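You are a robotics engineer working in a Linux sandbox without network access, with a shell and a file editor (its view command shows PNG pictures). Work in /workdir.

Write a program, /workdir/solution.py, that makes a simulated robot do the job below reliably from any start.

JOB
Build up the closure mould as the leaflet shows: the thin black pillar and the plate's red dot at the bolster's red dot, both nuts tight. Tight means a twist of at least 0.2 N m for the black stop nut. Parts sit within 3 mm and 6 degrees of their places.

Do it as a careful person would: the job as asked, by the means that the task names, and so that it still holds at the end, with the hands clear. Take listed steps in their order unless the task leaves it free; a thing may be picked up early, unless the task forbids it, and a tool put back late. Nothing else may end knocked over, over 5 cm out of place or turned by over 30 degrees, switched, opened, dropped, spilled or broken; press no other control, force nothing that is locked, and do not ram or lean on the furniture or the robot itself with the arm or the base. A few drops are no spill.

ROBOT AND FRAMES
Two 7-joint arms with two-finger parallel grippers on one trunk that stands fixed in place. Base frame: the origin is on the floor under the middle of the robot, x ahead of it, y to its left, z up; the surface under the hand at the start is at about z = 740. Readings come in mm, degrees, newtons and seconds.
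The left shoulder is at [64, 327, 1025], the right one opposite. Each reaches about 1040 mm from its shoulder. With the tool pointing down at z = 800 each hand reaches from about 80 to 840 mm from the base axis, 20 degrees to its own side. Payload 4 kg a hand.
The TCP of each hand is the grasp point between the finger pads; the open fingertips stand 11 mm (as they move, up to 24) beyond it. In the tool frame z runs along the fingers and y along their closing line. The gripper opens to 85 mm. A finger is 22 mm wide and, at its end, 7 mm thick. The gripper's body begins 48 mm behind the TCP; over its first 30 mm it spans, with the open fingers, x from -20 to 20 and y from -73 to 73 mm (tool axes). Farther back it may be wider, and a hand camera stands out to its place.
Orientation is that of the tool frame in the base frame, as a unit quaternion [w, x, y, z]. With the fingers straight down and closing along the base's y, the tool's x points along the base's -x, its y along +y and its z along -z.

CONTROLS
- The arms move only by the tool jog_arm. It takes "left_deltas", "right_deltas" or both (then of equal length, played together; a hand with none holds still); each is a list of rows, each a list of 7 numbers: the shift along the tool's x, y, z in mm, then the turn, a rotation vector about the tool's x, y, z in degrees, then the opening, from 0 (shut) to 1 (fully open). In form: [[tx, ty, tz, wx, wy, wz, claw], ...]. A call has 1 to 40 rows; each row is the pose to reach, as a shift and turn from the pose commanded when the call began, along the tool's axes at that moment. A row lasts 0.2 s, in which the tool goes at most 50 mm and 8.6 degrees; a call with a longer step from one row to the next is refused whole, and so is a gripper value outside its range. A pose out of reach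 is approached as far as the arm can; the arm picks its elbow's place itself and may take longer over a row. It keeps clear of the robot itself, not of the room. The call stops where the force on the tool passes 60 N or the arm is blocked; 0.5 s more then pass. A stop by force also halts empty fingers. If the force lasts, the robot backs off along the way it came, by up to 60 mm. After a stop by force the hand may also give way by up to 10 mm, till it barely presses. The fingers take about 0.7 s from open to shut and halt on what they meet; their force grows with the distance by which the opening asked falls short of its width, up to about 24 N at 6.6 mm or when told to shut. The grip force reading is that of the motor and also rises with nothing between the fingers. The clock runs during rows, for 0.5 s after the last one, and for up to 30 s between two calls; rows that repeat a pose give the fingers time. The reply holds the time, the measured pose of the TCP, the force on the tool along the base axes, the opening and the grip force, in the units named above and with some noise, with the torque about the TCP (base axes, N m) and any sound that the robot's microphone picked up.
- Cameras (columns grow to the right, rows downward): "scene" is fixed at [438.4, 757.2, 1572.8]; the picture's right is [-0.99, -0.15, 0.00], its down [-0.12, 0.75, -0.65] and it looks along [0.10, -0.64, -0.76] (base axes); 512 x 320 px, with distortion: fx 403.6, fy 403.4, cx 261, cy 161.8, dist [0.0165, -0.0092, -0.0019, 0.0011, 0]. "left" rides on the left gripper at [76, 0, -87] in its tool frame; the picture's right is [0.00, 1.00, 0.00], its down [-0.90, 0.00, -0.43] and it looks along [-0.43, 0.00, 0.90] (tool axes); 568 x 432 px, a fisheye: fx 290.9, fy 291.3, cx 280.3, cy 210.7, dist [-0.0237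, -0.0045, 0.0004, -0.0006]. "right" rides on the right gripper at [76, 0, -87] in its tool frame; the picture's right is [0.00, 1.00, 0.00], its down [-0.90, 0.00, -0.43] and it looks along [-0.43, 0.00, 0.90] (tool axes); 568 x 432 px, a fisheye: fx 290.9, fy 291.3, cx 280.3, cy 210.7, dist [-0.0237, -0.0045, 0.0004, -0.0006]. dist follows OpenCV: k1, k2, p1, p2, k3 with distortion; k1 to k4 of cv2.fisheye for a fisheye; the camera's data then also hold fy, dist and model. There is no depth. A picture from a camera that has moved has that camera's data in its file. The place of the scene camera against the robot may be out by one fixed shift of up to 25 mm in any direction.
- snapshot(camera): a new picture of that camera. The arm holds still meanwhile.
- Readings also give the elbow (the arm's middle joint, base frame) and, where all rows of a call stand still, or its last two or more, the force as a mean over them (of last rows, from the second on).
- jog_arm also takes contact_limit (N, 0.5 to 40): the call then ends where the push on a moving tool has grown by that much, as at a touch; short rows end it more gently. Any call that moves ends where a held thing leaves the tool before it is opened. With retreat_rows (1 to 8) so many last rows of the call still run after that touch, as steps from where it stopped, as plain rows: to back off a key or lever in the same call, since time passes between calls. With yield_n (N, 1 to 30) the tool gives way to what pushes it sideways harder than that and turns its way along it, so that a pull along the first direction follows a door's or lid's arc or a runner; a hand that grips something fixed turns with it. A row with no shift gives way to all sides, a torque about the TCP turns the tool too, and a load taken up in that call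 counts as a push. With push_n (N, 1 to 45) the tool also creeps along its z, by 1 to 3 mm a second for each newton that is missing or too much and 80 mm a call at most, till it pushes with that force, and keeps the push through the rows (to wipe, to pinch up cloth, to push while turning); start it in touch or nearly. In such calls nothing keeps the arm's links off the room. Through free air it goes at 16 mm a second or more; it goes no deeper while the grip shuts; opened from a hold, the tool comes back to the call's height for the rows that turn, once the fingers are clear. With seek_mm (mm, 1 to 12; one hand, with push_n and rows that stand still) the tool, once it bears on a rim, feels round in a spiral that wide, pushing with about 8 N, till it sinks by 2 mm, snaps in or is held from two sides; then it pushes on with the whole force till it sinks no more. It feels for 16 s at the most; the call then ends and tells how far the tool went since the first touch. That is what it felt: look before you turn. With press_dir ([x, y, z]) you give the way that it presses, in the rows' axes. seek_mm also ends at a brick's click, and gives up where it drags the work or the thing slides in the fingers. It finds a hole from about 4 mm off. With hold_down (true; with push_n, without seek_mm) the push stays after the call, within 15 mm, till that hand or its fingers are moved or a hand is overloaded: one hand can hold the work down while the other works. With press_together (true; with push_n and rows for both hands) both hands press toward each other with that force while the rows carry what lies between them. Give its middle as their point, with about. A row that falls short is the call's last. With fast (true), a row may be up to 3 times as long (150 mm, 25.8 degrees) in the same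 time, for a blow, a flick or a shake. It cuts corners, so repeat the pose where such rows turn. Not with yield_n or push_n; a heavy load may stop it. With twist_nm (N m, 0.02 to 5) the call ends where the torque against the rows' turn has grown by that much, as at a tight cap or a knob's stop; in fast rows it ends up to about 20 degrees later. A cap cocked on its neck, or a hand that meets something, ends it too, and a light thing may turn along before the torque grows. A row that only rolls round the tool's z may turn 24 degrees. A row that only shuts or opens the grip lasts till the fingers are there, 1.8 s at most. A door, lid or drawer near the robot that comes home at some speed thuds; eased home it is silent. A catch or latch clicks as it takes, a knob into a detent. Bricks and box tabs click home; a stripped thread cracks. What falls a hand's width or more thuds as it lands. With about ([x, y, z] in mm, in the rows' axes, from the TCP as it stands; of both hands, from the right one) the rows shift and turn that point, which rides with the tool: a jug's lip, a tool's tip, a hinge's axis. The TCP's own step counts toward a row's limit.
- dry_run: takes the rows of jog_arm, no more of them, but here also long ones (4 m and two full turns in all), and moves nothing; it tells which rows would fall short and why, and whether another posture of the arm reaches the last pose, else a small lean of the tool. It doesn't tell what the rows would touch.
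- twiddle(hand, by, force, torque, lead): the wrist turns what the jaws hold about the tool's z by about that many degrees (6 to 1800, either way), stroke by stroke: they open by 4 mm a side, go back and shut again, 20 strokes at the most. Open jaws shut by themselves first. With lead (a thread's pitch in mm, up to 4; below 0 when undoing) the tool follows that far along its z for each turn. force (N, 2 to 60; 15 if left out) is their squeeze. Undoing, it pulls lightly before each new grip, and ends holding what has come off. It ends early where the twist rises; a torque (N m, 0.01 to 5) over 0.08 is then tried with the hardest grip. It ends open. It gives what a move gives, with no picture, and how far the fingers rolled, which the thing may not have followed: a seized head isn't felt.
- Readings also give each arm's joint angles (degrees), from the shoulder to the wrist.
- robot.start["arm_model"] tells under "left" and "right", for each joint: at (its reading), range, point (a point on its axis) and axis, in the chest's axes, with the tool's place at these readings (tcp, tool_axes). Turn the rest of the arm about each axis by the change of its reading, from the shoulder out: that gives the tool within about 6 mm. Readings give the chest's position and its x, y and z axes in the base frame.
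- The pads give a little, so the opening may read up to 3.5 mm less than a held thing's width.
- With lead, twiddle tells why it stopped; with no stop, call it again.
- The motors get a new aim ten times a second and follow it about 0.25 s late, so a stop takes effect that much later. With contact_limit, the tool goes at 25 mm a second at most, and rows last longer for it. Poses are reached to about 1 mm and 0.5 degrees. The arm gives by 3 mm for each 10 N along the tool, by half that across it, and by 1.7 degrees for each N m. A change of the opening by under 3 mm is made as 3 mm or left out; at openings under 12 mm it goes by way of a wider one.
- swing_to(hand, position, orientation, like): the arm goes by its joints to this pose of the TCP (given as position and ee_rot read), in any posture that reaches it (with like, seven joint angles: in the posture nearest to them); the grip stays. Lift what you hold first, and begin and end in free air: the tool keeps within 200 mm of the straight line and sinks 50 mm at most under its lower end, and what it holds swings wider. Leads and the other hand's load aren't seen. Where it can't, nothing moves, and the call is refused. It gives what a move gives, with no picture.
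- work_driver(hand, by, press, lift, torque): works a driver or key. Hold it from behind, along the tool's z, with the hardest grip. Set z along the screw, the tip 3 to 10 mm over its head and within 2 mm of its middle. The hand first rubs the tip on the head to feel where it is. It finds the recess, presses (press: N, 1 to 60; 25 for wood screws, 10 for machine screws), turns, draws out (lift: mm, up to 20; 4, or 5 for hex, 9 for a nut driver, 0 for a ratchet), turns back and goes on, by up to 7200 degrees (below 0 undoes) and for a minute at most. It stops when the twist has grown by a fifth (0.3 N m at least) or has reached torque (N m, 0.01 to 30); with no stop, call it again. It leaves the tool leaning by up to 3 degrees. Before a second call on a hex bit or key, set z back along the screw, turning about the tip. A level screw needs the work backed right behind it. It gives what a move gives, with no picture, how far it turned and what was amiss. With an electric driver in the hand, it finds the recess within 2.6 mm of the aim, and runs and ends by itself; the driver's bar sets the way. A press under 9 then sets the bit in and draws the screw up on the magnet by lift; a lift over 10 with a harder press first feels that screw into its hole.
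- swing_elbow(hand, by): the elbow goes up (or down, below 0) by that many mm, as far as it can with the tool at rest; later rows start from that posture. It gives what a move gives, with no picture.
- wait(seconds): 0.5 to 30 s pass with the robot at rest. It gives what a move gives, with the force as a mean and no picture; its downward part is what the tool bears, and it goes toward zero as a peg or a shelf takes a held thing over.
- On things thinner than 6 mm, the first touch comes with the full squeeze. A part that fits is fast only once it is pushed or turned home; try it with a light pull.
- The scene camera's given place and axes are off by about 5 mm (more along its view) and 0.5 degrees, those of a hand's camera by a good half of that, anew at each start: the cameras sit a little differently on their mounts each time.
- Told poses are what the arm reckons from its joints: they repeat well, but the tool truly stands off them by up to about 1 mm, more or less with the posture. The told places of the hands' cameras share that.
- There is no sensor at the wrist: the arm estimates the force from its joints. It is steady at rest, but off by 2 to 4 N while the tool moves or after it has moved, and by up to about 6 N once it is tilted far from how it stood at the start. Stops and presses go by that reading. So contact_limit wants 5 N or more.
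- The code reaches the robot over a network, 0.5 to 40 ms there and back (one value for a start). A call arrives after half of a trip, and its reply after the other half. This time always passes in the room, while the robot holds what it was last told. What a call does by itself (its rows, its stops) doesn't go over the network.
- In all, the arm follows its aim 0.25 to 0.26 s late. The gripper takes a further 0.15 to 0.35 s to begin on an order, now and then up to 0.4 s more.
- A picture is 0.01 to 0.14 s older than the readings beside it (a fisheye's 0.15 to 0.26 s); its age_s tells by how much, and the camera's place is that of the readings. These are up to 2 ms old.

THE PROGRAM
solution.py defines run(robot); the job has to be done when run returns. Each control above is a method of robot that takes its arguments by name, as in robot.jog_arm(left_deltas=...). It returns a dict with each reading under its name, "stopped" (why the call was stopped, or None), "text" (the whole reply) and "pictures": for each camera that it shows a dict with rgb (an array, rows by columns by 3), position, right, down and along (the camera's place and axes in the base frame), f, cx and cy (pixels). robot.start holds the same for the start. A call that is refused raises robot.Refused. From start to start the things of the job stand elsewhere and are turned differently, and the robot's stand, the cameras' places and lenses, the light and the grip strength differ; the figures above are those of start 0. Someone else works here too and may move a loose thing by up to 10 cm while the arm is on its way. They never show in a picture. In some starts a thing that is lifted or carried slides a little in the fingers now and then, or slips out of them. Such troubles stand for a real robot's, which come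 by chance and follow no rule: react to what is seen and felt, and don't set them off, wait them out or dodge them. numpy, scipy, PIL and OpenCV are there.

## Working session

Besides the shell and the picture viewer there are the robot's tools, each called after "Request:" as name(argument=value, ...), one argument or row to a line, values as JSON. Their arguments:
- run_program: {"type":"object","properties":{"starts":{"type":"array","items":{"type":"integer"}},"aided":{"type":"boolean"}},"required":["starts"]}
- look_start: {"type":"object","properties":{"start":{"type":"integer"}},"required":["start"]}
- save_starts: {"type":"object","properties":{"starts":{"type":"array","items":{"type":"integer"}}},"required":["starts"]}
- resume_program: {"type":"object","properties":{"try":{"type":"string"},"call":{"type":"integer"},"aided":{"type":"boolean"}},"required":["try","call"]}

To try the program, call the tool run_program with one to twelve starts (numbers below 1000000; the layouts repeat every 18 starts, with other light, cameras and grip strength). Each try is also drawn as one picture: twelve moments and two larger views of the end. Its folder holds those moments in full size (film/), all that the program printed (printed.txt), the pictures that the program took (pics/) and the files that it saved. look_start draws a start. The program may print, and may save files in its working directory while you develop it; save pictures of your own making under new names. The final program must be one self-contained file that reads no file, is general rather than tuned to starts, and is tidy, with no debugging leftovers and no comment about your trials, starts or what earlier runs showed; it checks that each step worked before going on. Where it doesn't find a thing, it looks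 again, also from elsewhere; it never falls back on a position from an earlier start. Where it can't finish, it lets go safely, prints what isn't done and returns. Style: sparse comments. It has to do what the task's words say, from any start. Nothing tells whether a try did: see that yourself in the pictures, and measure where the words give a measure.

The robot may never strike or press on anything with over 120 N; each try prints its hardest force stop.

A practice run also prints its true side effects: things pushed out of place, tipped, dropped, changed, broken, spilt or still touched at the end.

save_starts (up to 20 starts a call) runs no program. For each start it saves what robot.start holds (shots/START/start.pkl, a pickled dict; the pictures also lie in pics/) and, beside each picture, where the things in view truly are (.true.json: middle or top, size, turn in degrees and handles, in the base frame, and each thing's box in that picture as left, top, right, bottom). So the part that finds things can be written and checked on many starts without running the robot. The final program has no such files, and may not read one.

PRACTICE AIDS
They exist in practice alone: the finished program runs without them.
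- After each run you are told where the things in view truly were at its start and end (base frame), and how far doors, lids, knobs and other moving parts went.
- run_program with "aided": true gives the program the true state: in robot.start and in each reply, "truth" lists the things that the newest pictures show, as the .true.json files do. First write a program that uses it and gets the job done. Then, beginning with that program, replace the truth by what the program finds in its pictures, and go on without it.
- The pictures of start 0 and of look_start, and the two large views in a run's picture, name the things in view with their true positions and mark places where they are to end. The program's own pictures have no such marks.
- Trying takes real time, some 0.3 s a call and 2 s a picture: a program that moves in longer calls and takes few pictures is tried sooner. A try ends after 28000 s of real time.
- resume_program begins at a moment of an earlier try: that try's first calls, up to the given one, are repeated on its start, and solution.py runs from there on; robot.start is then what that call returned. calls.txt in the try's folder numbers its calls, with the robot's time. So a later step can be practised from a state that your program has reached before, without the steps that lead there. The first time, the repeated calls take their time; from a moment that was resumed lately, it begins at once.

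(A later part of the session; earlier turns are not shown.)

```bash
cd /workdir/dev; cat p2_things.py
```

```text
# ---------------------------------------------------------------- the things

def rod(r, z0, z1, edges='', x=0.0):
    return SimpleNamespace(x=x, a=r, b=None, z0=z0, z1=z1, edges=edges)


def block(a, b, z0, z1, edges='', x=0.0):
    return SimpleNamespace(x=x, a=a, b=b, z0=z0, z1=z1, edges=edges)


def circle(x, y, z, r, n=28):
    a = np.arange(n) * 2 * np.pi / n
    return np.column_stack([x + r * np.cos(a), y + r * np.sin(a), np.full(n, z), -np.sin(a), np.cos(a), 0 * a])


def segment(p, q, gap=2.5):
    p, q = np.array(p, float), np.array(q, float)
    n = int(np.clip(np.linalg.norm(q - p) / gap, 1, 24))
    s = (np.arange(n)[:, None] + 1) / (n + 1)
    return np.hstack([p + s * (q - p), np.tile(unit(q - p), (n, 1))])


def oblong(x, y, z, a, b):
    c = [(x + a, y + b, z), (x - a, y + b, z), (x - a, y - b, z), (x + a, y - b, z)]
    return np.vstack([segment(c[i - 1], c[i]) for i in range(4)])


CORNERS = [(-1, -1), (-1, 1), (1, 1), (1, -1)]
POCKETS = [(33.0 * a, 27.0 * b) for a, b in CORNERS]
BORES = [(76.0 * a, 46.0 * b) for a, b in CORNERS]
STUDS = [(-80.0, 0.0), (80.0, 0.0)]
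SLOTS = [-78.0, -26.0, 26.0, 78.0]
DECK = 52.0

# Each thing stands on z = 0. Edges to fit: top, bottom, sides; 'o' keeps the outline only.
SOLIDS = {
    'bolster': [block(97.5, 65.5, 0, DECK), block(121, 65.5, 0, 10)] + [rod(4, DECK, DECK + 43, x=x) for x, _ in STUDS],
    'plate': [block(96, 61.5, 0, 10, 't'), rod(5.5, 10, 25), rod(9.8, 25, 43, 't')],
    'rack': [block(105, 20, 0, 30.5, 't')],
    'leaflet': [block(212, 3, 0, 300)],
    'stand': [block(98, 213, 0, 3, x=96), block(45, 130, 0, 180, x=150)],
    'finger': [block(11, 7, 0, 60)],
    'core': [block(13.75, 13.75, 0, 15.5, 'ts'), rod(11, 15.5, 68, 's'), rod(8.95, 68, 72, 't')],
    'pillar': [rod(8, 0, 81.5, 's'), rod(6.4, 81.5, 83, 't')],
    'thin pillar': [rod(7, 0, 81.5, 's'), rod(5.5, 81.5, 83, 't')],
    'spring': [rod(12.6, 2, 23.2, 'tbso')],
    'ring': [rod(15, 0, 8), rod(17.5, 8, 16, 'ts')],
    'nut': [rod(7.7, 0, 22, 'bso'), rod(13.8, 22, 33.7, 'tbso')],
}
MARKS = {
    'bolster': [oblong(x, y, DECK, 15.5, 15.5) for x, y in POCKETS] + [circle(-55.2, -56.2, DECK, 5.3)]
    + [circle(x, y, DECK, 9.1 if k else 8.0) for k, (x, y) in enumerate(BORES)],
    'plate': [circle(x, y, 10, 15.7) for x, y in POCKETS] + [circle(-56.3, -52.5, 10, 5.2)]
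    + [circle(x, y, 10, 8.8 if k else 7.8) for k, (x, y) in enumerate(BORES)] + [circle(x, y, 10, 5.2) for x, y in STUDS],
    'leaflet': [segment((x, -3, 0), (x, -3, 297)) for x in (-210, 210)] + [segment((-210, -3, 0), (210, -3, 0))],
    'ring': [circle(0, 0, 16, 11.4)],
}


class Thing:
    def __init__(self, kind, p, R=None):
        self.kind, self.p, self.R = kind, np.array(p, float), np.eye(3) if R is None else R
        self.solids = SOLIDS[kind]
        self.height = max(s.z1 for s in self.solids)
        self.size = max(np.linalg.norm([abs(s.x) + s.a, s.b or 0, self.height / 2]) for s in self.solids)

    @property
    def yaw(self):
        return heading(self.R[:, 0])

    @property
    def upright(self):
        return self.R[2, 2] > 0.95

    @property
    def middle(self):
        return self.place([0, 0, self.height / 2])

    def place(self, local):
        return self.p + np.asarray(local, float) @ self.R.T

    def moved(self, p, R):
        other = copy.copy(self)
        other.p, other.R = np.array(p, float), R
        return other

    def out_of(self, p, R):
        """This thing, given in the frame (p, R), in the base frame."""
        return self.moved(p + R @ self.p, R @ self.R)

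    def into(self, p, R):
        return self.moved((self.p - p) @ R, R.T @ self.R)

    def distance(self, pts):
        q = (pts - self.p) @ self.R
        best = np.inf
        for s in self.solids:
            x, y = q[..., 0] - s.x, q[..., 1]
            d = [np.hypot(x, y) - s.a] if s.b is None else [abs(x) - s.a, abs(y) - s.b]
            d = np.array(d + [abs(q[..., 2] - (s.z0 + s.z1) / 2) - (s.z1 - s.z0) / 2])
            best = np.minimum(best, np.sqrt((np.maximum(d, 0) ** 2).sum(0)) + np.minimum(d.max(0), 0))
        return best

    def hulls(self, margin=0.0):
        """Points round each solid."""
        return [self.place(np.vstack([circle(s.x, 0, z, s.a + margin, 10) if s.b is None
                                      else oblong(s.x, 0, z, s.a + margin, s.b + margin)[::2]
                                      for z in (s.z0, s.z1 + margin)])[:, :3]) for s in self.solids]

    def edges(self, eye, others=()):
        """Points and tangents of the edges that can be seen from eye."""
        e = (eye - self.p) @ self.R
        found = list(MARKS.get(self.kind, []))
        for s in self.solids:
            for z in [z for z, key in ((s.z1, 't'), (s.z0, 'b')) if key in s.edges]:
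                found.append(circle(s.x, 0, z, s.a, 36) if s.b is None else oblong(0, 0, z, s.a, s.b))
            if 's' in s.edges and s.b is not None:
                found += [segment((a * s.a, b * s.b, s.z0), (a * s.a, b * s.b, s.z1), 4) for a, b in CORNERS]
            elif 's' in s.edges and np.hypot(e[0], e[1]) > 1.5 * s.a:
                for sign in (-1, 1):
                    rim = rz(heading(e) + sign * np.degrees(np.arccos(s.a / np.hypot(e[0], e[1]))))[:, 0] * s.a
                    found.append(segment(at(rim, s.z0), at(rim, s.z1), 3.5))
        found = np.vstack(found)
        pts, tangents = self.place(found[:, :3]), found[:, 3:] @ self.R.T
        back = unit(eye - pts)
        across = np.cross(back, tangents)
        keep = np.linalg.norm(across, axis=1) > 0.25
        ray = pts[:, None] + np.arange(1.5, 95, 1.5)[:, None] * back[:, None]
        keep &= self.distance(ray).min(1) > -0.3
        for other in others:
            if other.distance(ray[:, ::8]).min() < 10:
                keep &= other.distance(ray).min(1) > 0.7
        if 'o' in self.solids[0].edges:
            line = pts[:, None] + np.arange(-40, 40, 1.0)[:, None] * back[:, None]
            aside = 0.6 * unit(across)[:, None]
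            keep &= np.maximum(self.distance(line + aside).min(1), self.distance(line - aside).min(1)) > 0
        return pts[keep], tangents[keep]


class Mould(Thing):
    """The bolster with the parts built onto it, which are kept in its own frame."""

    def __init__(self, bolster):
        super().__init__('bolster', bolster.p, bolster.R)
        self.built = []

    def pieces(self):
        return [Thing('bolster', self.p, self.R)] + [t.out_of(self.p, self.R) for t in self.built]

    def edges(self, eye, others=()):
        pieces = self.pieces()
        found = [t.edges(eye, [*others, *(o for o in pieces if o is not t)]) for t in pieces]
        return np.vstack([f[0] for f in found]), np.vstack([f[1] for f in found])


# ---------------------------------------------------------------- finding things

def disc(r0, r1, centres=((0, 0),)):
    g = grid(-r1, r1 + 0.1, -r1, r1 + 0.1, 0, min(1.0, r1 / 4))[..., :2].reshape(-1, 2)
    g = g[(np.hypot(*g.T) >= r0) & (np.hypot(*g.T) <= r1)]
    return np.vstack([g + c for c in centres])


def patch(x0, x1, y0, y1):
    return grid(x0, x1 + 0.1, y0, y1 + 0.1, 0, 1.0 if x1 - x0 < 80 else 2.0)[..., :2].reshape(-1, 2)


def frame(a, b, width):
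    g = patch(-a - width, a + width, -b - width, b + width)
    return g[(abs(g[:, 0]) > a) | (abs(g[:, 1]) > b)]


def holed(a, b, holes):
    g = patch(-a, a, -b, b)
    for centres, r in holes:
        g = g[np.linalg.norm(g[:, None] - np.array(centres), axis=2).min(1) > r]
    return g


def pose_on_table(kind, x, y, yaw, tilt=0):
    if kind == 'leaflet':
        return Thing(kind, [x, y, TABLE], rz(yaw) @ turn([-30, 0, 0]))
    thing = Thing(kind, [0, 0, 0], rz(yaw) @ turn([0, tilt, 0]))
    lowest = np.vstack(thing.hulls())[:, 2].min() if tilt else 0
    return thing.moved([x, y, TABLE] - at(thing.middle, lowest), thing.R)


# Looks from above: grid step, yaw step, yaw period and layers of (colour, height, points, weight).
LOOKS = {
    'bolster': (4, 4, 360, [('steel', DECK, holed(94, 62, [(BORES, 11), (POCKETS, 21)]), 0.4),
                            ('dark', DECK, disc(0, 6, BORES), 0.25), ('red', DECK, disc(0, 4, [(-55, -56)]), 0.2),
                            ('mat', 0, frame(135, 95, 12), 0.15)]),
    'plate': (4, 4, 360, [('steel', 10, holed(93, 59, [(BORES, 11), (POCKETS, 18), ([(0, 0)], 20)]), 0.35),
                          ('mat', 10, disc(0, 11, POCKETS), 0.25), ('red', 10, disc(0, 4, [(-56, -52.5)]), 0.2),
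                          ('mat', 0, frame(100, 66, 8), 0.2)]),
    'rack': (3, 3, 180, [('steel', 30, holed(103, 18, [([(x, 0) for x in SLOTS], 11)]), 0.6),
                         ('steel', 30, frame(107, 22, 6), -0.6), ('mat', 0, frame(115, 32, 8), 0.4)]),
    'leaflet': (6, 3, 360, [('steel', 15, patch(-206, 206, 2, 14), 0.4), ('steel', 50, patch(-206, 206, 20, 40), 0.2),
                            ('mat', 0, patch(-210, 210, -16, -4), 0.3),
                            ('mat', 15, np.vstack([patch(216, 230, 0, 16), patch(-230, -216, 0, 16)]), 0.1)]),
    'core': (2, 15, 90, [('steel', 72, disc(0, 9), 0.65), ('steel', 72, disc(13, 17), -0.45),
                           ('steel', 14, holed(13, 13, [([(0, 0)], 12)]), 0.35), ('steel', 14, frame(16, 16, 4), -0.25)]),
    'spring': (1.5, 360, 360, [('blue', 22, disc(9.5, 12.5), 0.6), ('blue', 12, disc(9.5, 12.5), 0.4),
                               ('blue', 12, disc(19, 23), -0.6)]),
    'ring': (1.5, 360, 360, [('gold', 16, disc(12.5, 17), 1.0), ('gold', 12, disc(21, 25), -0.6)]),
    'nut': (1.5, 360, 360, [('dark', 30, disc(6, 13), 0.7), ('dark', 10, disc(0, 7), 0.3),
                            ('dark', 30, disc(16, 20), -0.8)]),
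    'lying nut': (2, 12, 360, [('dark', 14, patch(6, 16, -13, 13), 0.5), ('dark', 14, patch(-16, 4, -7, 7), 0.5),
                                ('dark', 14, np.vstack([patch(-17, 2, 10, 15), patch(-17, 2, -15, -10)]), -0.5),
                                ('dark', 14, frame(20, 17, 4), -0.5)]),
}


def search(views, look, area, facing=0.0, known=(), count=1, least=0.5):
    """The best places for a look within area (in axes turned by facing), with known things blanked out."""
    step, yaw_step, period, layers = LOOKS[look]
    masks = []
    for view in views:
        masks.append(view.open.copy())
        for hull in (h for thing in known for h in thing.hulls(2.0)):
            if ((hull - view.p) @ view.R[:, 2]).max() > 0:
                cv2.fillConvexPoly(masks[-1], cv2.convexHull(view.project(hull).astype(np.int32)), 0)
    size = int(max(np.hypot(*pts.T).max() for _, _, pts, _ in layers) / step) + 2
    x0, x1, y0, y1 = np.array(area) + np.array([-1, 1, -1, 1]) * size * step
    fields = []
    for colour, z, _, _ in layers:
        pts = grid(x0, x1, y0, y1, TABLE + z, step) @ rz(facing).T
        total = weight = 0
        for view, mask in zip(views, masks):
            w = view.sample(mask, pts) * unit(view.p - pts)[..., 2].astype(np.float32) ** 4
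            total, weight = total + w * view.sample(view.maps[colour], pts), weight + w
        seen = np.minimum(weight / 0.05, 1)
        fields.append((total / (weight + 1e-6) * seen, seen))
    best = np.full(fields[0][0].shape, -1.0)
    best_yaw = np.zeros(best.shape)
    for yaw in np.arange(0, period, yaw_step):
        score = 0
        for (_, _, pts, gain), (value, seen) in zip(layers, fields):
            cells = np.rint(pts @ rz(yaw)[:2, :2].T / step).astype(int) + size
            kernel = np.zeros((2 * size + 1, 2 * size + 1), np.float32)
            np.add.at(kernel, (cells[:, 1], cells[:, 0]), 1 / len(pts))
            score = score + gain * cv2.filter2D(value, -1, kernel) / np.maximum(cv2.filter2D(seen, -1, kernel), 0.7)
        best_yaw[score > best] = yaw
        best = np.maximum(best, score)
    best, best_yaw = best[size:-size, size:-size], best_yaw[size:-size, size:-size]
    xy = grid(x0, x1, y0, y1, 0, step)[size:-size, size:-size] @ rz(facing).T
    found = []
    while len(found) < count and best.max() > least:
        k = np.unravel_index(best.argmax(), best.shape)
        thing = pose_on_table(look.replace('lying ', ''), *xy[k][:2], best_yaw[k] + facing, 90 * look.startswith('lying'))
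        thing.score = float(best[k])
        found.append(thing)
        best[np.linalg.norm(xy - xy[k], axis=2) < 24] = -1
    return found


def edge_profiles(view, uv, normals, span):
    """Edge strength along the normals, every half pixel."""
    t = np.arange(-span - 2, span + 2.1, 0.5)
    tangents = normals[:, ::-1] * [1, -1]
    line = uv[:, None] + t[:, None] * normals[:, None]
    colour = 0
    for k in (-1.5, 0, 1.5):
        q = (line + k * tangents[:, None]).astype(np.float32)
        colour = colour + cv2.remap(view.rgb, q[..., 0], q[..., 1], cv2.INTER_LINEAR) / 3
    slope = ndimage.gaussian_filter1d(colour, 1.3, axis=1, order=1)[:, 4:-4] * 2
    grey = slope.mean(2, keepdims=True)
    return np.sqrt(grey[..., 0] ** 2 + 4 * ((slope - grey) ** 2).mean(2))


def fit(thing, views, slack, pivot=None, others=(), masked=True, mount_slack=None):
    """Fits the thing's edges to the pictures.

    slack is the doubt about its pose: three shifts and three turns, about pivot = (point, axes).
    With mount_slack the camera's place on the hand is fitted too.
    Returns the fitted thing, with the share of its edges that were found, and the mount's correction.
    """
    origin, axes = pivot or (thing.middle, np.eye(3))
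    sigma = np.r_[slack, np.zeros(6) if mount_slack is None else mount_slack]
    free = np.flatnonzero(sigma)
    rng = np.random.default_rng(0)

    def posed(u):
        x = np.zeros(12)
        x[free] = u * sigma[free]
        S = turn(axes @ x[3:6])
        return thing.moved(origin + axes @ x[:3] + S @ (thing.p - origin), S @ thing.R), x[6:]

    u, share = np.zeros(len(free)), 0.0
    for span, scatter in ((22, 1.0), (8, 0.25), (4, 0), (2.5, 0), (2, 0)):
        now, mount = posed(u)
        nudged = [posed(u + 0.01 * d) for d in np.eye(len(u))]
        rates, profiles = [], []
        for view in views:
            cam = view.shifted(mount)
            pts, tangents = now.edges(cam.p, others)
            if len(pts) == 0:
                continue
            keep = cam.sample(view.open if masked else view.lens, pts[None])[0] > 0.5
            pts, tangents = pts[keep], tangents[keep]
            if len(pts) == 0:
                continue
            uv = cam.project(pts)
            normals = unit(cam.project(pts + 0.1 * tangents) - uv)[:, ::-1] * [1, -1]
            local = (pts - now.p) @ now.R
            rates.append(np.stack([((view.shifted(m).project(t.place(local)) - uv) * normals).sum(1) * 100
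                                   for t, m in nudged], 1))
            profiles.append(edge_profiles(view, uv, normals, span))
        if sum(map(len, rates)) < 15:
            share = 0.0
            break
        rates, profiles = np.vstack(rates), np.vstack(profiles)
        each = np.arange(len(rates))
        if scatter:
            worth = ndimage.gaussian_filter1d(profiles / (profiles + 8), 2.5 * scatter + 0.5, axis=1)
            worth = np.pad(worth - np.median(worth, axis=1, keepdims=True), ((0, 0), (1, 1)))
            tries = np.zeros((1, len(u)))
            for size, n in ((1.0, 250), (0.4, 50), (0.15, 25), (0.06, 15)):
                tries = np.vstack([tries] + [c + size * scatter * rng.standard_normal((n * (12 // len(tries)), len(u)))
                                             for c in tries])
                cells = np.clip(np.rint(2 * (tries @ rates.T + span)).astype(int) + 1, 0, worth.shape[1] - 1)
                merit = worth[each, cells].mean(1) - 0.004 * ((u + tries) ** 2).sum(1)
                tries = tries[np.argsort(-merit)[:12]]
            u = u + tries[0]
            continue
        offsets = np.arange(-span, span + 0.1, 0.5)
        k = np.clip((profiles * np.exp(-0.5 * (offsets / span) ** 2)).argmax(1), 1, len(offsets) - 2)
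        a, b, c = profiles[each, k - 1], profiles[each, k], profiles[each, k + 1]
        gap = offsets[k] + 0.5 * np.clip(0.5 * (a - c) / np.minimum(a - 2 * b + c, -1e-6), -1, 1)
        trust = ramp(b, 1.5, 6) * (b >= np.maximum(a, c))
        d = np.zeros(len(u))
        for _ in range(6):
            w = trust / (1 + ((gap - rates @ d) / 0.6) ** 2)
            d = np.linalg.solve(rates.T @ (rates * w[:, None]) + np.eye(len(u)), rates.T @ (w * gap) - u)
        u = u + d
        share = float(np.mean((abs(gap - rates @ d) < 1.0) & (trust > 0.4)))
    result, mount = posed(u)
    result.share = share
    return result, mount
```

```bash
cd /workdir/dev; cat p2b_hunt.py; cat p3_arm.py
```

```text
# ---------------------------------------------------------------- finding fallen parts

COLOURS = {'core': 'steel', 'pillar': 'steel', 'thin pillar': 'dark', 'spring': 'blue', 'ring': 'gold', 'nut': 'dark'}
RIM, FACE = 32, 12


@functools.lru_cache(maxsize=None)
def outlines(kind):
    """Points either side of a part's outline and of its near end's rim, seen from every sixth degree off its axis."""
    found = []
    for tilt in range(0, 181, 6):
        part, mask = Thing(kind, [0, 0, 0], turn([0, tilt, 0])), np.zeros((400, 400), np.uint8)
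        part.p = -part.middle
        for hull in part.hulls():
            cv2.fillConvexPoly(mask, cv2.convexHull(np.rint(4 * hull[:, :2] + 200).astype(np.int32)), 1)
        line = (cv2.findContours(mask, cv2.RETR_EXTERNAL, cv2.CHAIN_APPROX_NONE)[0][0][:, 0] - 200) / 4
        k = np.arange(RIM) * len(line) // RIM
        out = 2.3 * unit(line[(k + 8) % len(line)] - line[k - 8])[:, ::-1] * [-1, 1]
        rays = np.dstack([np.repeat((line[k] - out / 3)[:, None], 100, 1), np.tile(np.arange(50, -50, -1), (RIM, 1))])
        depth = 50 - np.maximum(part.distance(rays), 0).argmin(1)
        end, z = (part.solids[-1], part.height) if tilt < 90 else (part.solids[0], 0)
        found.append(np.vstack([pts for sign in (-1, 1) for pts in (
            np.column_stack([line[k] + sign * out, depth]), part.place(circle(0, 0, z, end.a + 2.3 * sign, FACE)[:, :3]))]))
    return np.array(found, np.float32)


class Relief:
    """The heights at which a falling thing meets the bench or these things."""

    def __init__(self, things):
        self.z = np.full((1500, 1500), TABLE, np.float32)
        for thing in sorted(things, key=lambda t: t.kind != 'bolster'):
            for hull in thing.hulls():
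                patch_ = cv2.fillConvexPoly(np.zeros(self.z.shape, np.uint8), cv2.convexHull(self.cells(hull)), 1) > 0
                self.z[patch_] = np.maximum(self.z[patch_], hull[:, 2].max() if thing.kind != 'leaflet' else 0)
            holes = {'bolster': [(oblong(x, y, DECK - 16, 14, 14)) for x, y in POCKETS] + [circle(x, y, DECK - 25, 7) for x, y in BORES],
                     'rack': [circle(x, 0, 6, 7) for x in SLOTS]}
            for hole in holes.get(thing.kind, []):
                rim = thing.place(hole[:, :3])
                cv2.fillConvexPoly(self.z, cv2.convexHull(self.cells(rim)), rim[0, 2])
        self.low, self.high = cv2.erode(self.z, np.ones((3, 3))), cv2.dilate(self.z, np.ones((3, 3)))

    @staticmethod
    def cells(pts):
        return np.clip(np.rint(pts[..., :2] / 2 + 750), 0, 1499).astype(np.int32)

    def settle(self, part, middles, axes):
        """Lets these poses down onto the relief; returns their middles and whether they would stay so."""
        spots = [(z - part.height / 2, s.a * share) for s in part.solids
                 for z, share in itertools.product(np.linspace(s.z0, s.z1, int((s.z1 - s.z0) / 12) + 2), (1, -0.6))]
        along, radius = np.array(spots).T
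        under = along[:, None] * axes[:, None] + radius[:, None] * unit(axes * axes[:, 2:] - UP)[:, None]
        x, y = np.moveaxis(self.cells(middles[:, None] + under), -1, 0)
        low, high = self.low[y, x] - under[..., 2], self.high[y, x] - under[..., 2]
        z = np.clip(middles[:, 2], low.max(1) - 1, np.minimum(high.max(1), low.max(1) + 20) + 1)
        borne = high > z[:, None] - 5
        stays = borne[:, along > -8].any(1) & borne[:, along < 8].any(1) | (abs(axes[:, 2]) > 0.99)
        return np.column_stack([middles[:, :2], z]), stays


def grain(rgb):
    """The direction of the edges at each pixel, as cosine and sine of twice their normal's angle."""
    r, g, b = np.moveaxis(np.log(cv2.GaussianBlur(rgb, (0, 0), 0.9) + 20), -1, 0)
    dy, dx = np.gradient(np.dstack([g, 2 * (r - g), 2 * (b - g)]), axis=(0, 1))
    double = np.dstack([(dx * dx - dy * dy).sum(2), (2 * dx * dy).sum(2)])
    return double / ((dx * dx + dy * dy).sum(2, keepdims=True) + 0.035 ** 2)


class Hunt:
    """Searches pictures for a round part in any pose in which it can rest."""

    def __init__(self, views, kind, known):
        self.views, self.part, self.relief = views, Thing(kind, [0, 0, 0]), Relief(known)
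        self.shades, self.cues = [], []
        for view in views:
            depth = view.depths(known)
            new = (cv2.morphologyEx(depth, cv2.MORPH_GRADIENT, np.ones((5, 5))) < 16).astype(np.float32)
            for thing in (t for t in known if t.kind in MARKS or t.kind == 'core'):
                for u, v in view.project(thing.edges(view.p, known)[0]).astype(int):
                    cv2.circle(new, (u, v), 3, 0, -1)
            bare = cv2.erode(depth, np.ones((5, 5))) > 5000
            depth *= cv2.erode(view.depths([t for t in known if t.kind in ('leaflet', 'stand')]), np.ones((7, 7))) > 5000
            colour = view.maps[COLOURS[kind]]
            if COLOURS[kind] == 'steel':
                colour = np.where(bare, np.maximum(colour, 0.7 * view.maps['dark']), 0.5 * colour)
            self.shades.append(np.dstack([np.log(cv2.GaussianBlur(view.rgb, (0, 0), 1.0) + 20), colour]))
            self.cues.append(np.dstack([depth * view.open, new, cv2.GaussianBlur(grain(view.rgb) * new[..., None], (0, 0), 1.2)]))

    def seeds(self, pts):
        """Those points which show the part's colour wherever they are in sight."""
        hits, sights = np.zeros(len(pts)), np.zeros(len(pts))
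        for view, cues in zip(self.views, self.cues):
            u, v = np.clip(np.rint(view.project(pts)), 0, np.array(view.open.shape[::-1]) - 1).astype(int).T
            seen = cues[v, u, 0] > np.linalg.norm(pts - view.p, axis=1) + 8
            hits, sights = hits + seen * cv2.dilate(view.maps[COLOURS[self.part.kind]], np.ones((3, 3)))[v, u], sights + seen
            keep = sights - hits < 0.3 * len(self.views) + 0.5
            pts, hits, sights = pts[keep], hits[keep], sights[keep]
        return pts[(sights >= 2) & (hits > 0.7 * sights)]

    def features(self, middles, axes):
        """How well the outlines of these poses show in the pictures."""
        total, sights = np.zeros((len(middles), 8)), np.zeros(len(middles))
        for view, shades, cues in zip(self.views, self.shades, self.cues):
            uv = view.project(middles)
            shown = np.flatnonzero((abs(uv - view.c) < view.c).all(1))
            if len(shown) == 0:
                continue
            c, axis, uv = middles[shown], axes[shown], uv[shown]
            far = np.linalg.norm(view.p - c, axis=1, keepdims=True).astype(np.float32)
            back = (view.p - c) / far
            cos = np.clip((axis * back).sum(1), -1, 1)
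            side = unit(np.cross(back, axis))
            scale = np.stack([view.project(c + d) - uv for d in (np.cross(side, back), side)], 1).astype(np.float32)
            pts = outlines(self.part.kind)[np.rint(np.degrees(np.arccos(cos)) / 6).astype(int)]
            q = uv[:, None].astype(np.float32) + pts[..., :2] @ scale * (far / (far - pts[..., 2]))[..., None]
            inner, outer = np.split(cv2.remap(shades, q, None, cv2.INTER_LINEAR), 2, axis=1)
            a, b = np.split(q, 2, axis=1)
            depth, new, even, odd = np.moveaxis(cv2.remap(cues, (a + b) / 2, None, cv2.INTER_NEAREST), -1, 0)
            seen = (depth > far - pts[:, :RIM + FACE, 2] - 4).astype(np.float32)
            seen[:, RIM:] *= cos[:, None] ** 2
            x, y = np.moveaxis(b - a, -1, 0)
            along = (even * (x * x - y * y) + odd * 2 * x * y) / (x * x + y * y + 1e-3)
            step = inner[..., :3] - outer[..., :3]
            contrast = abs(step[..., 1]) + 3 * (abs(step[..., 0] - step[..., 1]) + abs(step[..., 2] - step[..., 1]))
            contrast = (contrast / (contrast + 0.25) - 0.3) * new
            f = [(x * seen)[:, :RIM].sum(1) for x in (along, contrast, inner[..., 3] - 0.5, outer[..., 3] - 0.5, 1)] + [(x * seen)[:, RIM:].sum(1) for x in (along, contrast, 1)]
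            weight = (300 / far[:, 0]) ** 2
            total[shown] += weight[:, None] * np.array(f).T / RIM
            sights[shown] += weight * (0.5 + 0.5 * seen[:, :RIM].mean(1))
        return total / (sights + 1)[:, None]

    def merit(self, middles, axes):
        return self.features(middles, axes) @ (W[0] if COLOURS[self.part.kind] == 'steel' else W[1])

    def rated(self, middles, axes):
        middles, stays = self.relief.settle(self.part, middles, axes)
        return np.column_stack([middles[stays], axes[stays], self.merit(middles[stays], axes[stays])])

    def best(self, pts, count):
        """The likeliest poses near these points."""
        seeds, rng, part, n = self.seeds(pts), np.random.default_rng(0), self.part, 20000
        log('  seeds', len(pts), len(seeds))
        if len(seeds) == 0:
            return []
        pool = []
        for _ in range(int(np.clip(len(seeds) / 500, 2, 16))):
            middles = seeds[rng.integers(len(seeds), size=n)] + rng.normal(0, 8 if part.height < 30 else 3, (n, 3))
            squash = np.array([[1, 1, 0.05], [1, 1, 0.05], [1, 1, 1], [1, 1, 0.5], [0.002, 0.002, 1]])[np.arange(n) % 5]
            pool.append(self.rated(middles * [1, 1, 0], unit(rng.normal(size=(n, 3)) * squash)))
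        pool = np.vstack(pool)
        for size, kept in ((1.0, 160), (0.7, 80), (0.5, 50), (0.3, 30), (0.2, 20)):
            pool = np.repeat(distinct(pool, kept), 100, 0)
            noise = size * rng.normal(size=(len(pool), 7)) * (np.arange(len(pool)) % 100 > 0)[:, None]
            pool = self.rated(pool[:, :3] + 3 * noise[:, :3] + 0.12 * part.height * noise[:, 6:] * pool[:, 3:6],
                              unit(pool[:, 3:6] + 5 / part.size * noise[:, 3:6] * (np.arange(len(pool)) % 2)[:, None]))
        found = []
        for row in distinct(pool, count):
            R = rz(heading(row[3:6])) @ turn([0, np.degrees(np.arccos(row[5])), 0])
            found.append(part.moved(row[:3] - part.height / 2 * row[3:6], R))
            found[-1].score = row[6]
        return found


def distinct(pool, count):
    """The best rows (middle, axis, merit), leaving out near repeats."""
    pool, kept = pool[np.argsort(-pool[:, 6])[:8000]], []
    while len(pool) and len(kept) < count:
        kept.append(pool[0])
        pool = pool[(np.linalg.norm(pool[:, :3] - pool[0, :3], axis=1) > 9) | (pool[:, 3:6] @ pool[0, 3:6] < 0.9)]
    return np.array(kept)


W = np.array([[1, 0.5, 0.3, -0.3, -0.3, 1.5, 1, -0.3], [0.5, 0.3, 1, -1, -0.4, 0.3, 0, 0]])


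# ---------------------------------------------------------------- the arms

def tip_length(width):
    """How far the fingertips stand beyond the TCP."""
    return np.sqrt(57.15 ** 2 - (width / 2 - 5.5) ** 2) - 32.8


@functools.lru_cache(maxsize=None)
def hand_balls(width):
    """The hand as balls (x, y, z, radius) in the tool frame."""
    w, t = width / 2, tip_length(width)
    elbow = (56 + 0.22 * w, -63 - 0.5 * w)
    bars = [((w + 3.5, t - 3.5), (w + 3.5, t - 35), 11, 3.5),
            ((w + 10.5, t - 9), (w + 10.5, t - 37), 10, 3.5),
            ((w + 7, t - 44), (w + 25, t - 49), 14, 7),
            ((w + 7, t - 48), (13, -75), 19.5, 7),
            ((w + 25, t - 49), elbow, 15, 7),
            ((0, -62), (14, -62), 20, 14),
            ((0, -85), (30, -80), 20, 14),
            ((0, -125), (0, -330), 0, 42)]
    balls = [(79, 0, -95, 22), (-48, 0, -90, 17), (-48, 0, -106, 17),
             (56, -26, -152, 24), (56, 0, -152, 24), (56, 26, -152, 24)]
    balls += [(x, y, t - 1, 1) for x in (-10, 10) for y in (w + 1, w + 6, -w - 1, -w - 6)]
    for a, b, half, r in bars:
        for y, z in np.linspace(a, b, int(apart(a, b) / (1.6 * r)) + 2):
            for x in np.linspace(r - half, half - r, int(half / r) + 1) if half else [0]:
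                balls += [(x, y, z, r), (x, -y, z, r)] if y else [(x, y, z, r)]
    return np.array(balls, float)


def carried(balls, p, R):
    return np.column_stack([p + balls[:, :3] @ R.T, balls[:, 3]])


class Arm:
    def __init__(self, robot, name):
        self.robot, self.name = robot, name
        self.side = 1 if name == 'left' else -1
        model, start = robot.start['arm_model'][name], robot.start
        points = np.array(model['point'])
        self.shoulder = np.array(start['chest position']) + at(points[0], points[1][2])
        self.upper = np.linalg.norm(points[3] - points[1])
        self.fore = np.linalg.norm(points[5] - points[3])
        self.hand = np.linalg.norm(np.array(model['tcp']) - points[5])
        self.swing_sign = np.sign(model['axis'][0][2])
        self.roll_sign = -np.sign(np.dot(model['axis'][6], model['tool_axes'][2]))
        self.mount = np.zeros(6)
        self.opening = 85.0
        self.held = None
        self.read(start)

    def read(self, reply):
        self.p = np.array(reply[self.name + '_position'], float)
        self.R = Rotation.from_quat(np.roll(reply[self.name + '_ee_rot'], -1)).as_matrix()
        self.width = float(reply[self.name + '_width'])
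        self.force = np.array(reply[self.name + '_ft_force'], float)
        self.joints = np.array(reply[self.name + '_joint angles'], float)
        self.stopped = reply['stopped']
        self.aim = self.p, self.R
        self.reply = reply  # dev
        return reply

    def load(self):
        """The held thing in the base frame."""
        return self.held.out_of(self.p, self.R)

    def body(self):
        """Hand and load as balls in the tool frame."""
        if self.held is None:
            return hand_balls(round(min(max(self.width, self.opening), 85)))
        pts = np.vstack(self.held.hulls())
        return np.vstack([hand_balls(round(self.width)), np.column_stack([pts, np.ones(len(pts))])])

    def snap(self):
        view = View(self.robot.snapshot(camera=self.name)['pictures'][self.name])
        view.cover(carried(hand_balls(round(min(self.width, 85))), self.p, self.R))
        view.arm = self
        dev_picture(self)  # dev
        return view.shifted(self.mount)

    def bearing(self, p, R):
        return heading(p - self.hand * R[:, 2] - self.shoulder)

    def strain(self, p, R):
        """Zero for an easy pose, one at the limit of reach or of a joint."""
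        line = p - self.hand * R[:, 2] - self.shoulder
        d = np.linalg.norm(line)
        reach = (d - (self.upper + self.fore - 60)) / 48
        if d > self.upper + self.fore - 2 or d < 280:
            return max(reach, 2.0)
        along = (d * d + self.upper ** 2 - self.fore ** 2) / (2 * d)
        line = line / d
        elbow = line * along + unit(UP - line * line[2]) * np.sqrt(self.upper ** 2 - along ** 2)
        out = unit(at(line, 0))
        slope = np.degrees(np.arcsin(elbow @ out / self.upper))
        fore = unit(line * d - elbow)
        bend = np.degrees(np.arccos(np.clip(fore @ R[:, 2], -1, 1)))
        hinge = unit(np.cross(fore, R[:, 2]))
        twist = np.degrees(np.arccos(np.clip(hinge @ [-out[1], out[0], 0], -1, 1)))
        roll = np.degrees(np.arccos(np.clip(-hinge @ R[:, 1], -1, 1)))
        return max(0.0, reach, (24 - slope) / 14, (40 - bend) / 20, (bend - 95) / 17, (twist - 60) / 45, (roll - 100) / 55)

    def jog(self, poses, **options):
        """Plays (position, axes) rows, given in the base frame."""
        claw = float(np.clip(self.opening / 85, 0, 1))
        for first in range(0, len(poses), 40):
            chunk, (p, R) = poses[first:first + 40], self.aim
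            rows = [[*map(float, R.T @ (q - p)), *map(float, turn_of(R.T @ S)), claw] for q, S in chunk]
            self.read(self.robot.jog_arm(**{self.name + '_deltas': rows}, **options))
            p, R = chunk[-1]
            dev_move(self, p, R, len(chunk), options)  # dev
            if self.stopped:
                return False
            if 'push_n' not in options and self.near(p, R, 2.5):
                # Rows count from the commanded pose, of which the reading is only a rough sign.
                self.aim = p + 0.3 * (self.p - p), turn(0.3 * turn_of(self.R @ R.T)) @ R
        return True

    def near(self, p, R, within):
        return np.linalg.norm(self.p - p) < within and np.linalg.norm(turn_of(self.R.T @ R)) < within * 0.7

    def rows(self, goals, step):
        """Straight rows through the goals, turning the way that keeps the last joint off its stops."""
        poses, (p, R) = [], self.aim
        az, tilt = split(R)
        roll = self.roll_sign * self.joints[6]
        roll += wrap(az - self.bearing(p, R) - roll)
        for q, S in goals:
            new_az, new_tilt = split(S)
            new_roll = wrap(new_az - self.bearing(q, S))
            swing = wrap(self.bearing(q, S) - self.bearing(p, R)) + new_roll - roll
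            if abs(wrap(swing)) < 20:
                new_roll, swing = new_roll + wrap(swing) - swing, wrap(swing)
            n = int(max(np.linalg.norm(q - p) / step, np.hypot(swing, np.linalg.norm(new_tilt - tilt)) / 7.5)) + 1
            for s in np.arange(1, n + 1) / n:
                poses.append((p + s * (q - p), rz(az + s * swing) @ turn(tilt + s * (new_tilt - tilt)) @ FLIP))
            p, R, az, tilt, roll = q, S, new_az, new_tilt, new_roll
        return poses

    def go(self, *goals, step=20.0, rest=1, **options):
        poses = self.rows(goals, step)
        return self.jog(poses + poses[-1:] * rest, **options)

    def settle(self, p, R, step=10.0):
        for _ in range(3):
            if not self.go((p, R), step=step) or self.near(p, R, 1.0):
                break

    def grip(self, opening):
        self.opening = opening
        self.jog([self.aim] * 2)

    def rise(self, by, **options):
        return self.go((self.aim[0] + by * UP, self.aim[1]), **options)

    def unfold(self, p, R):
        """Goes to a pose in the plain elbow-up posture."""
        like = [float(self.swing_sign * self.bearing(p, R)), 30.0, 0.0, 80.0, 0.0, 60.0, 0.0]
        quat = np.roll(Rotation.from_matrix(R).as_quat(), 1)
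        try:
            self.read(self.robot.swing_to(hand=self.name, position=p.tolist(), orientation=quat.tolist(), like=like))
        except self.robot.Refused:
            log('swing refused')
            self.go((p, R), step=40.0)
```

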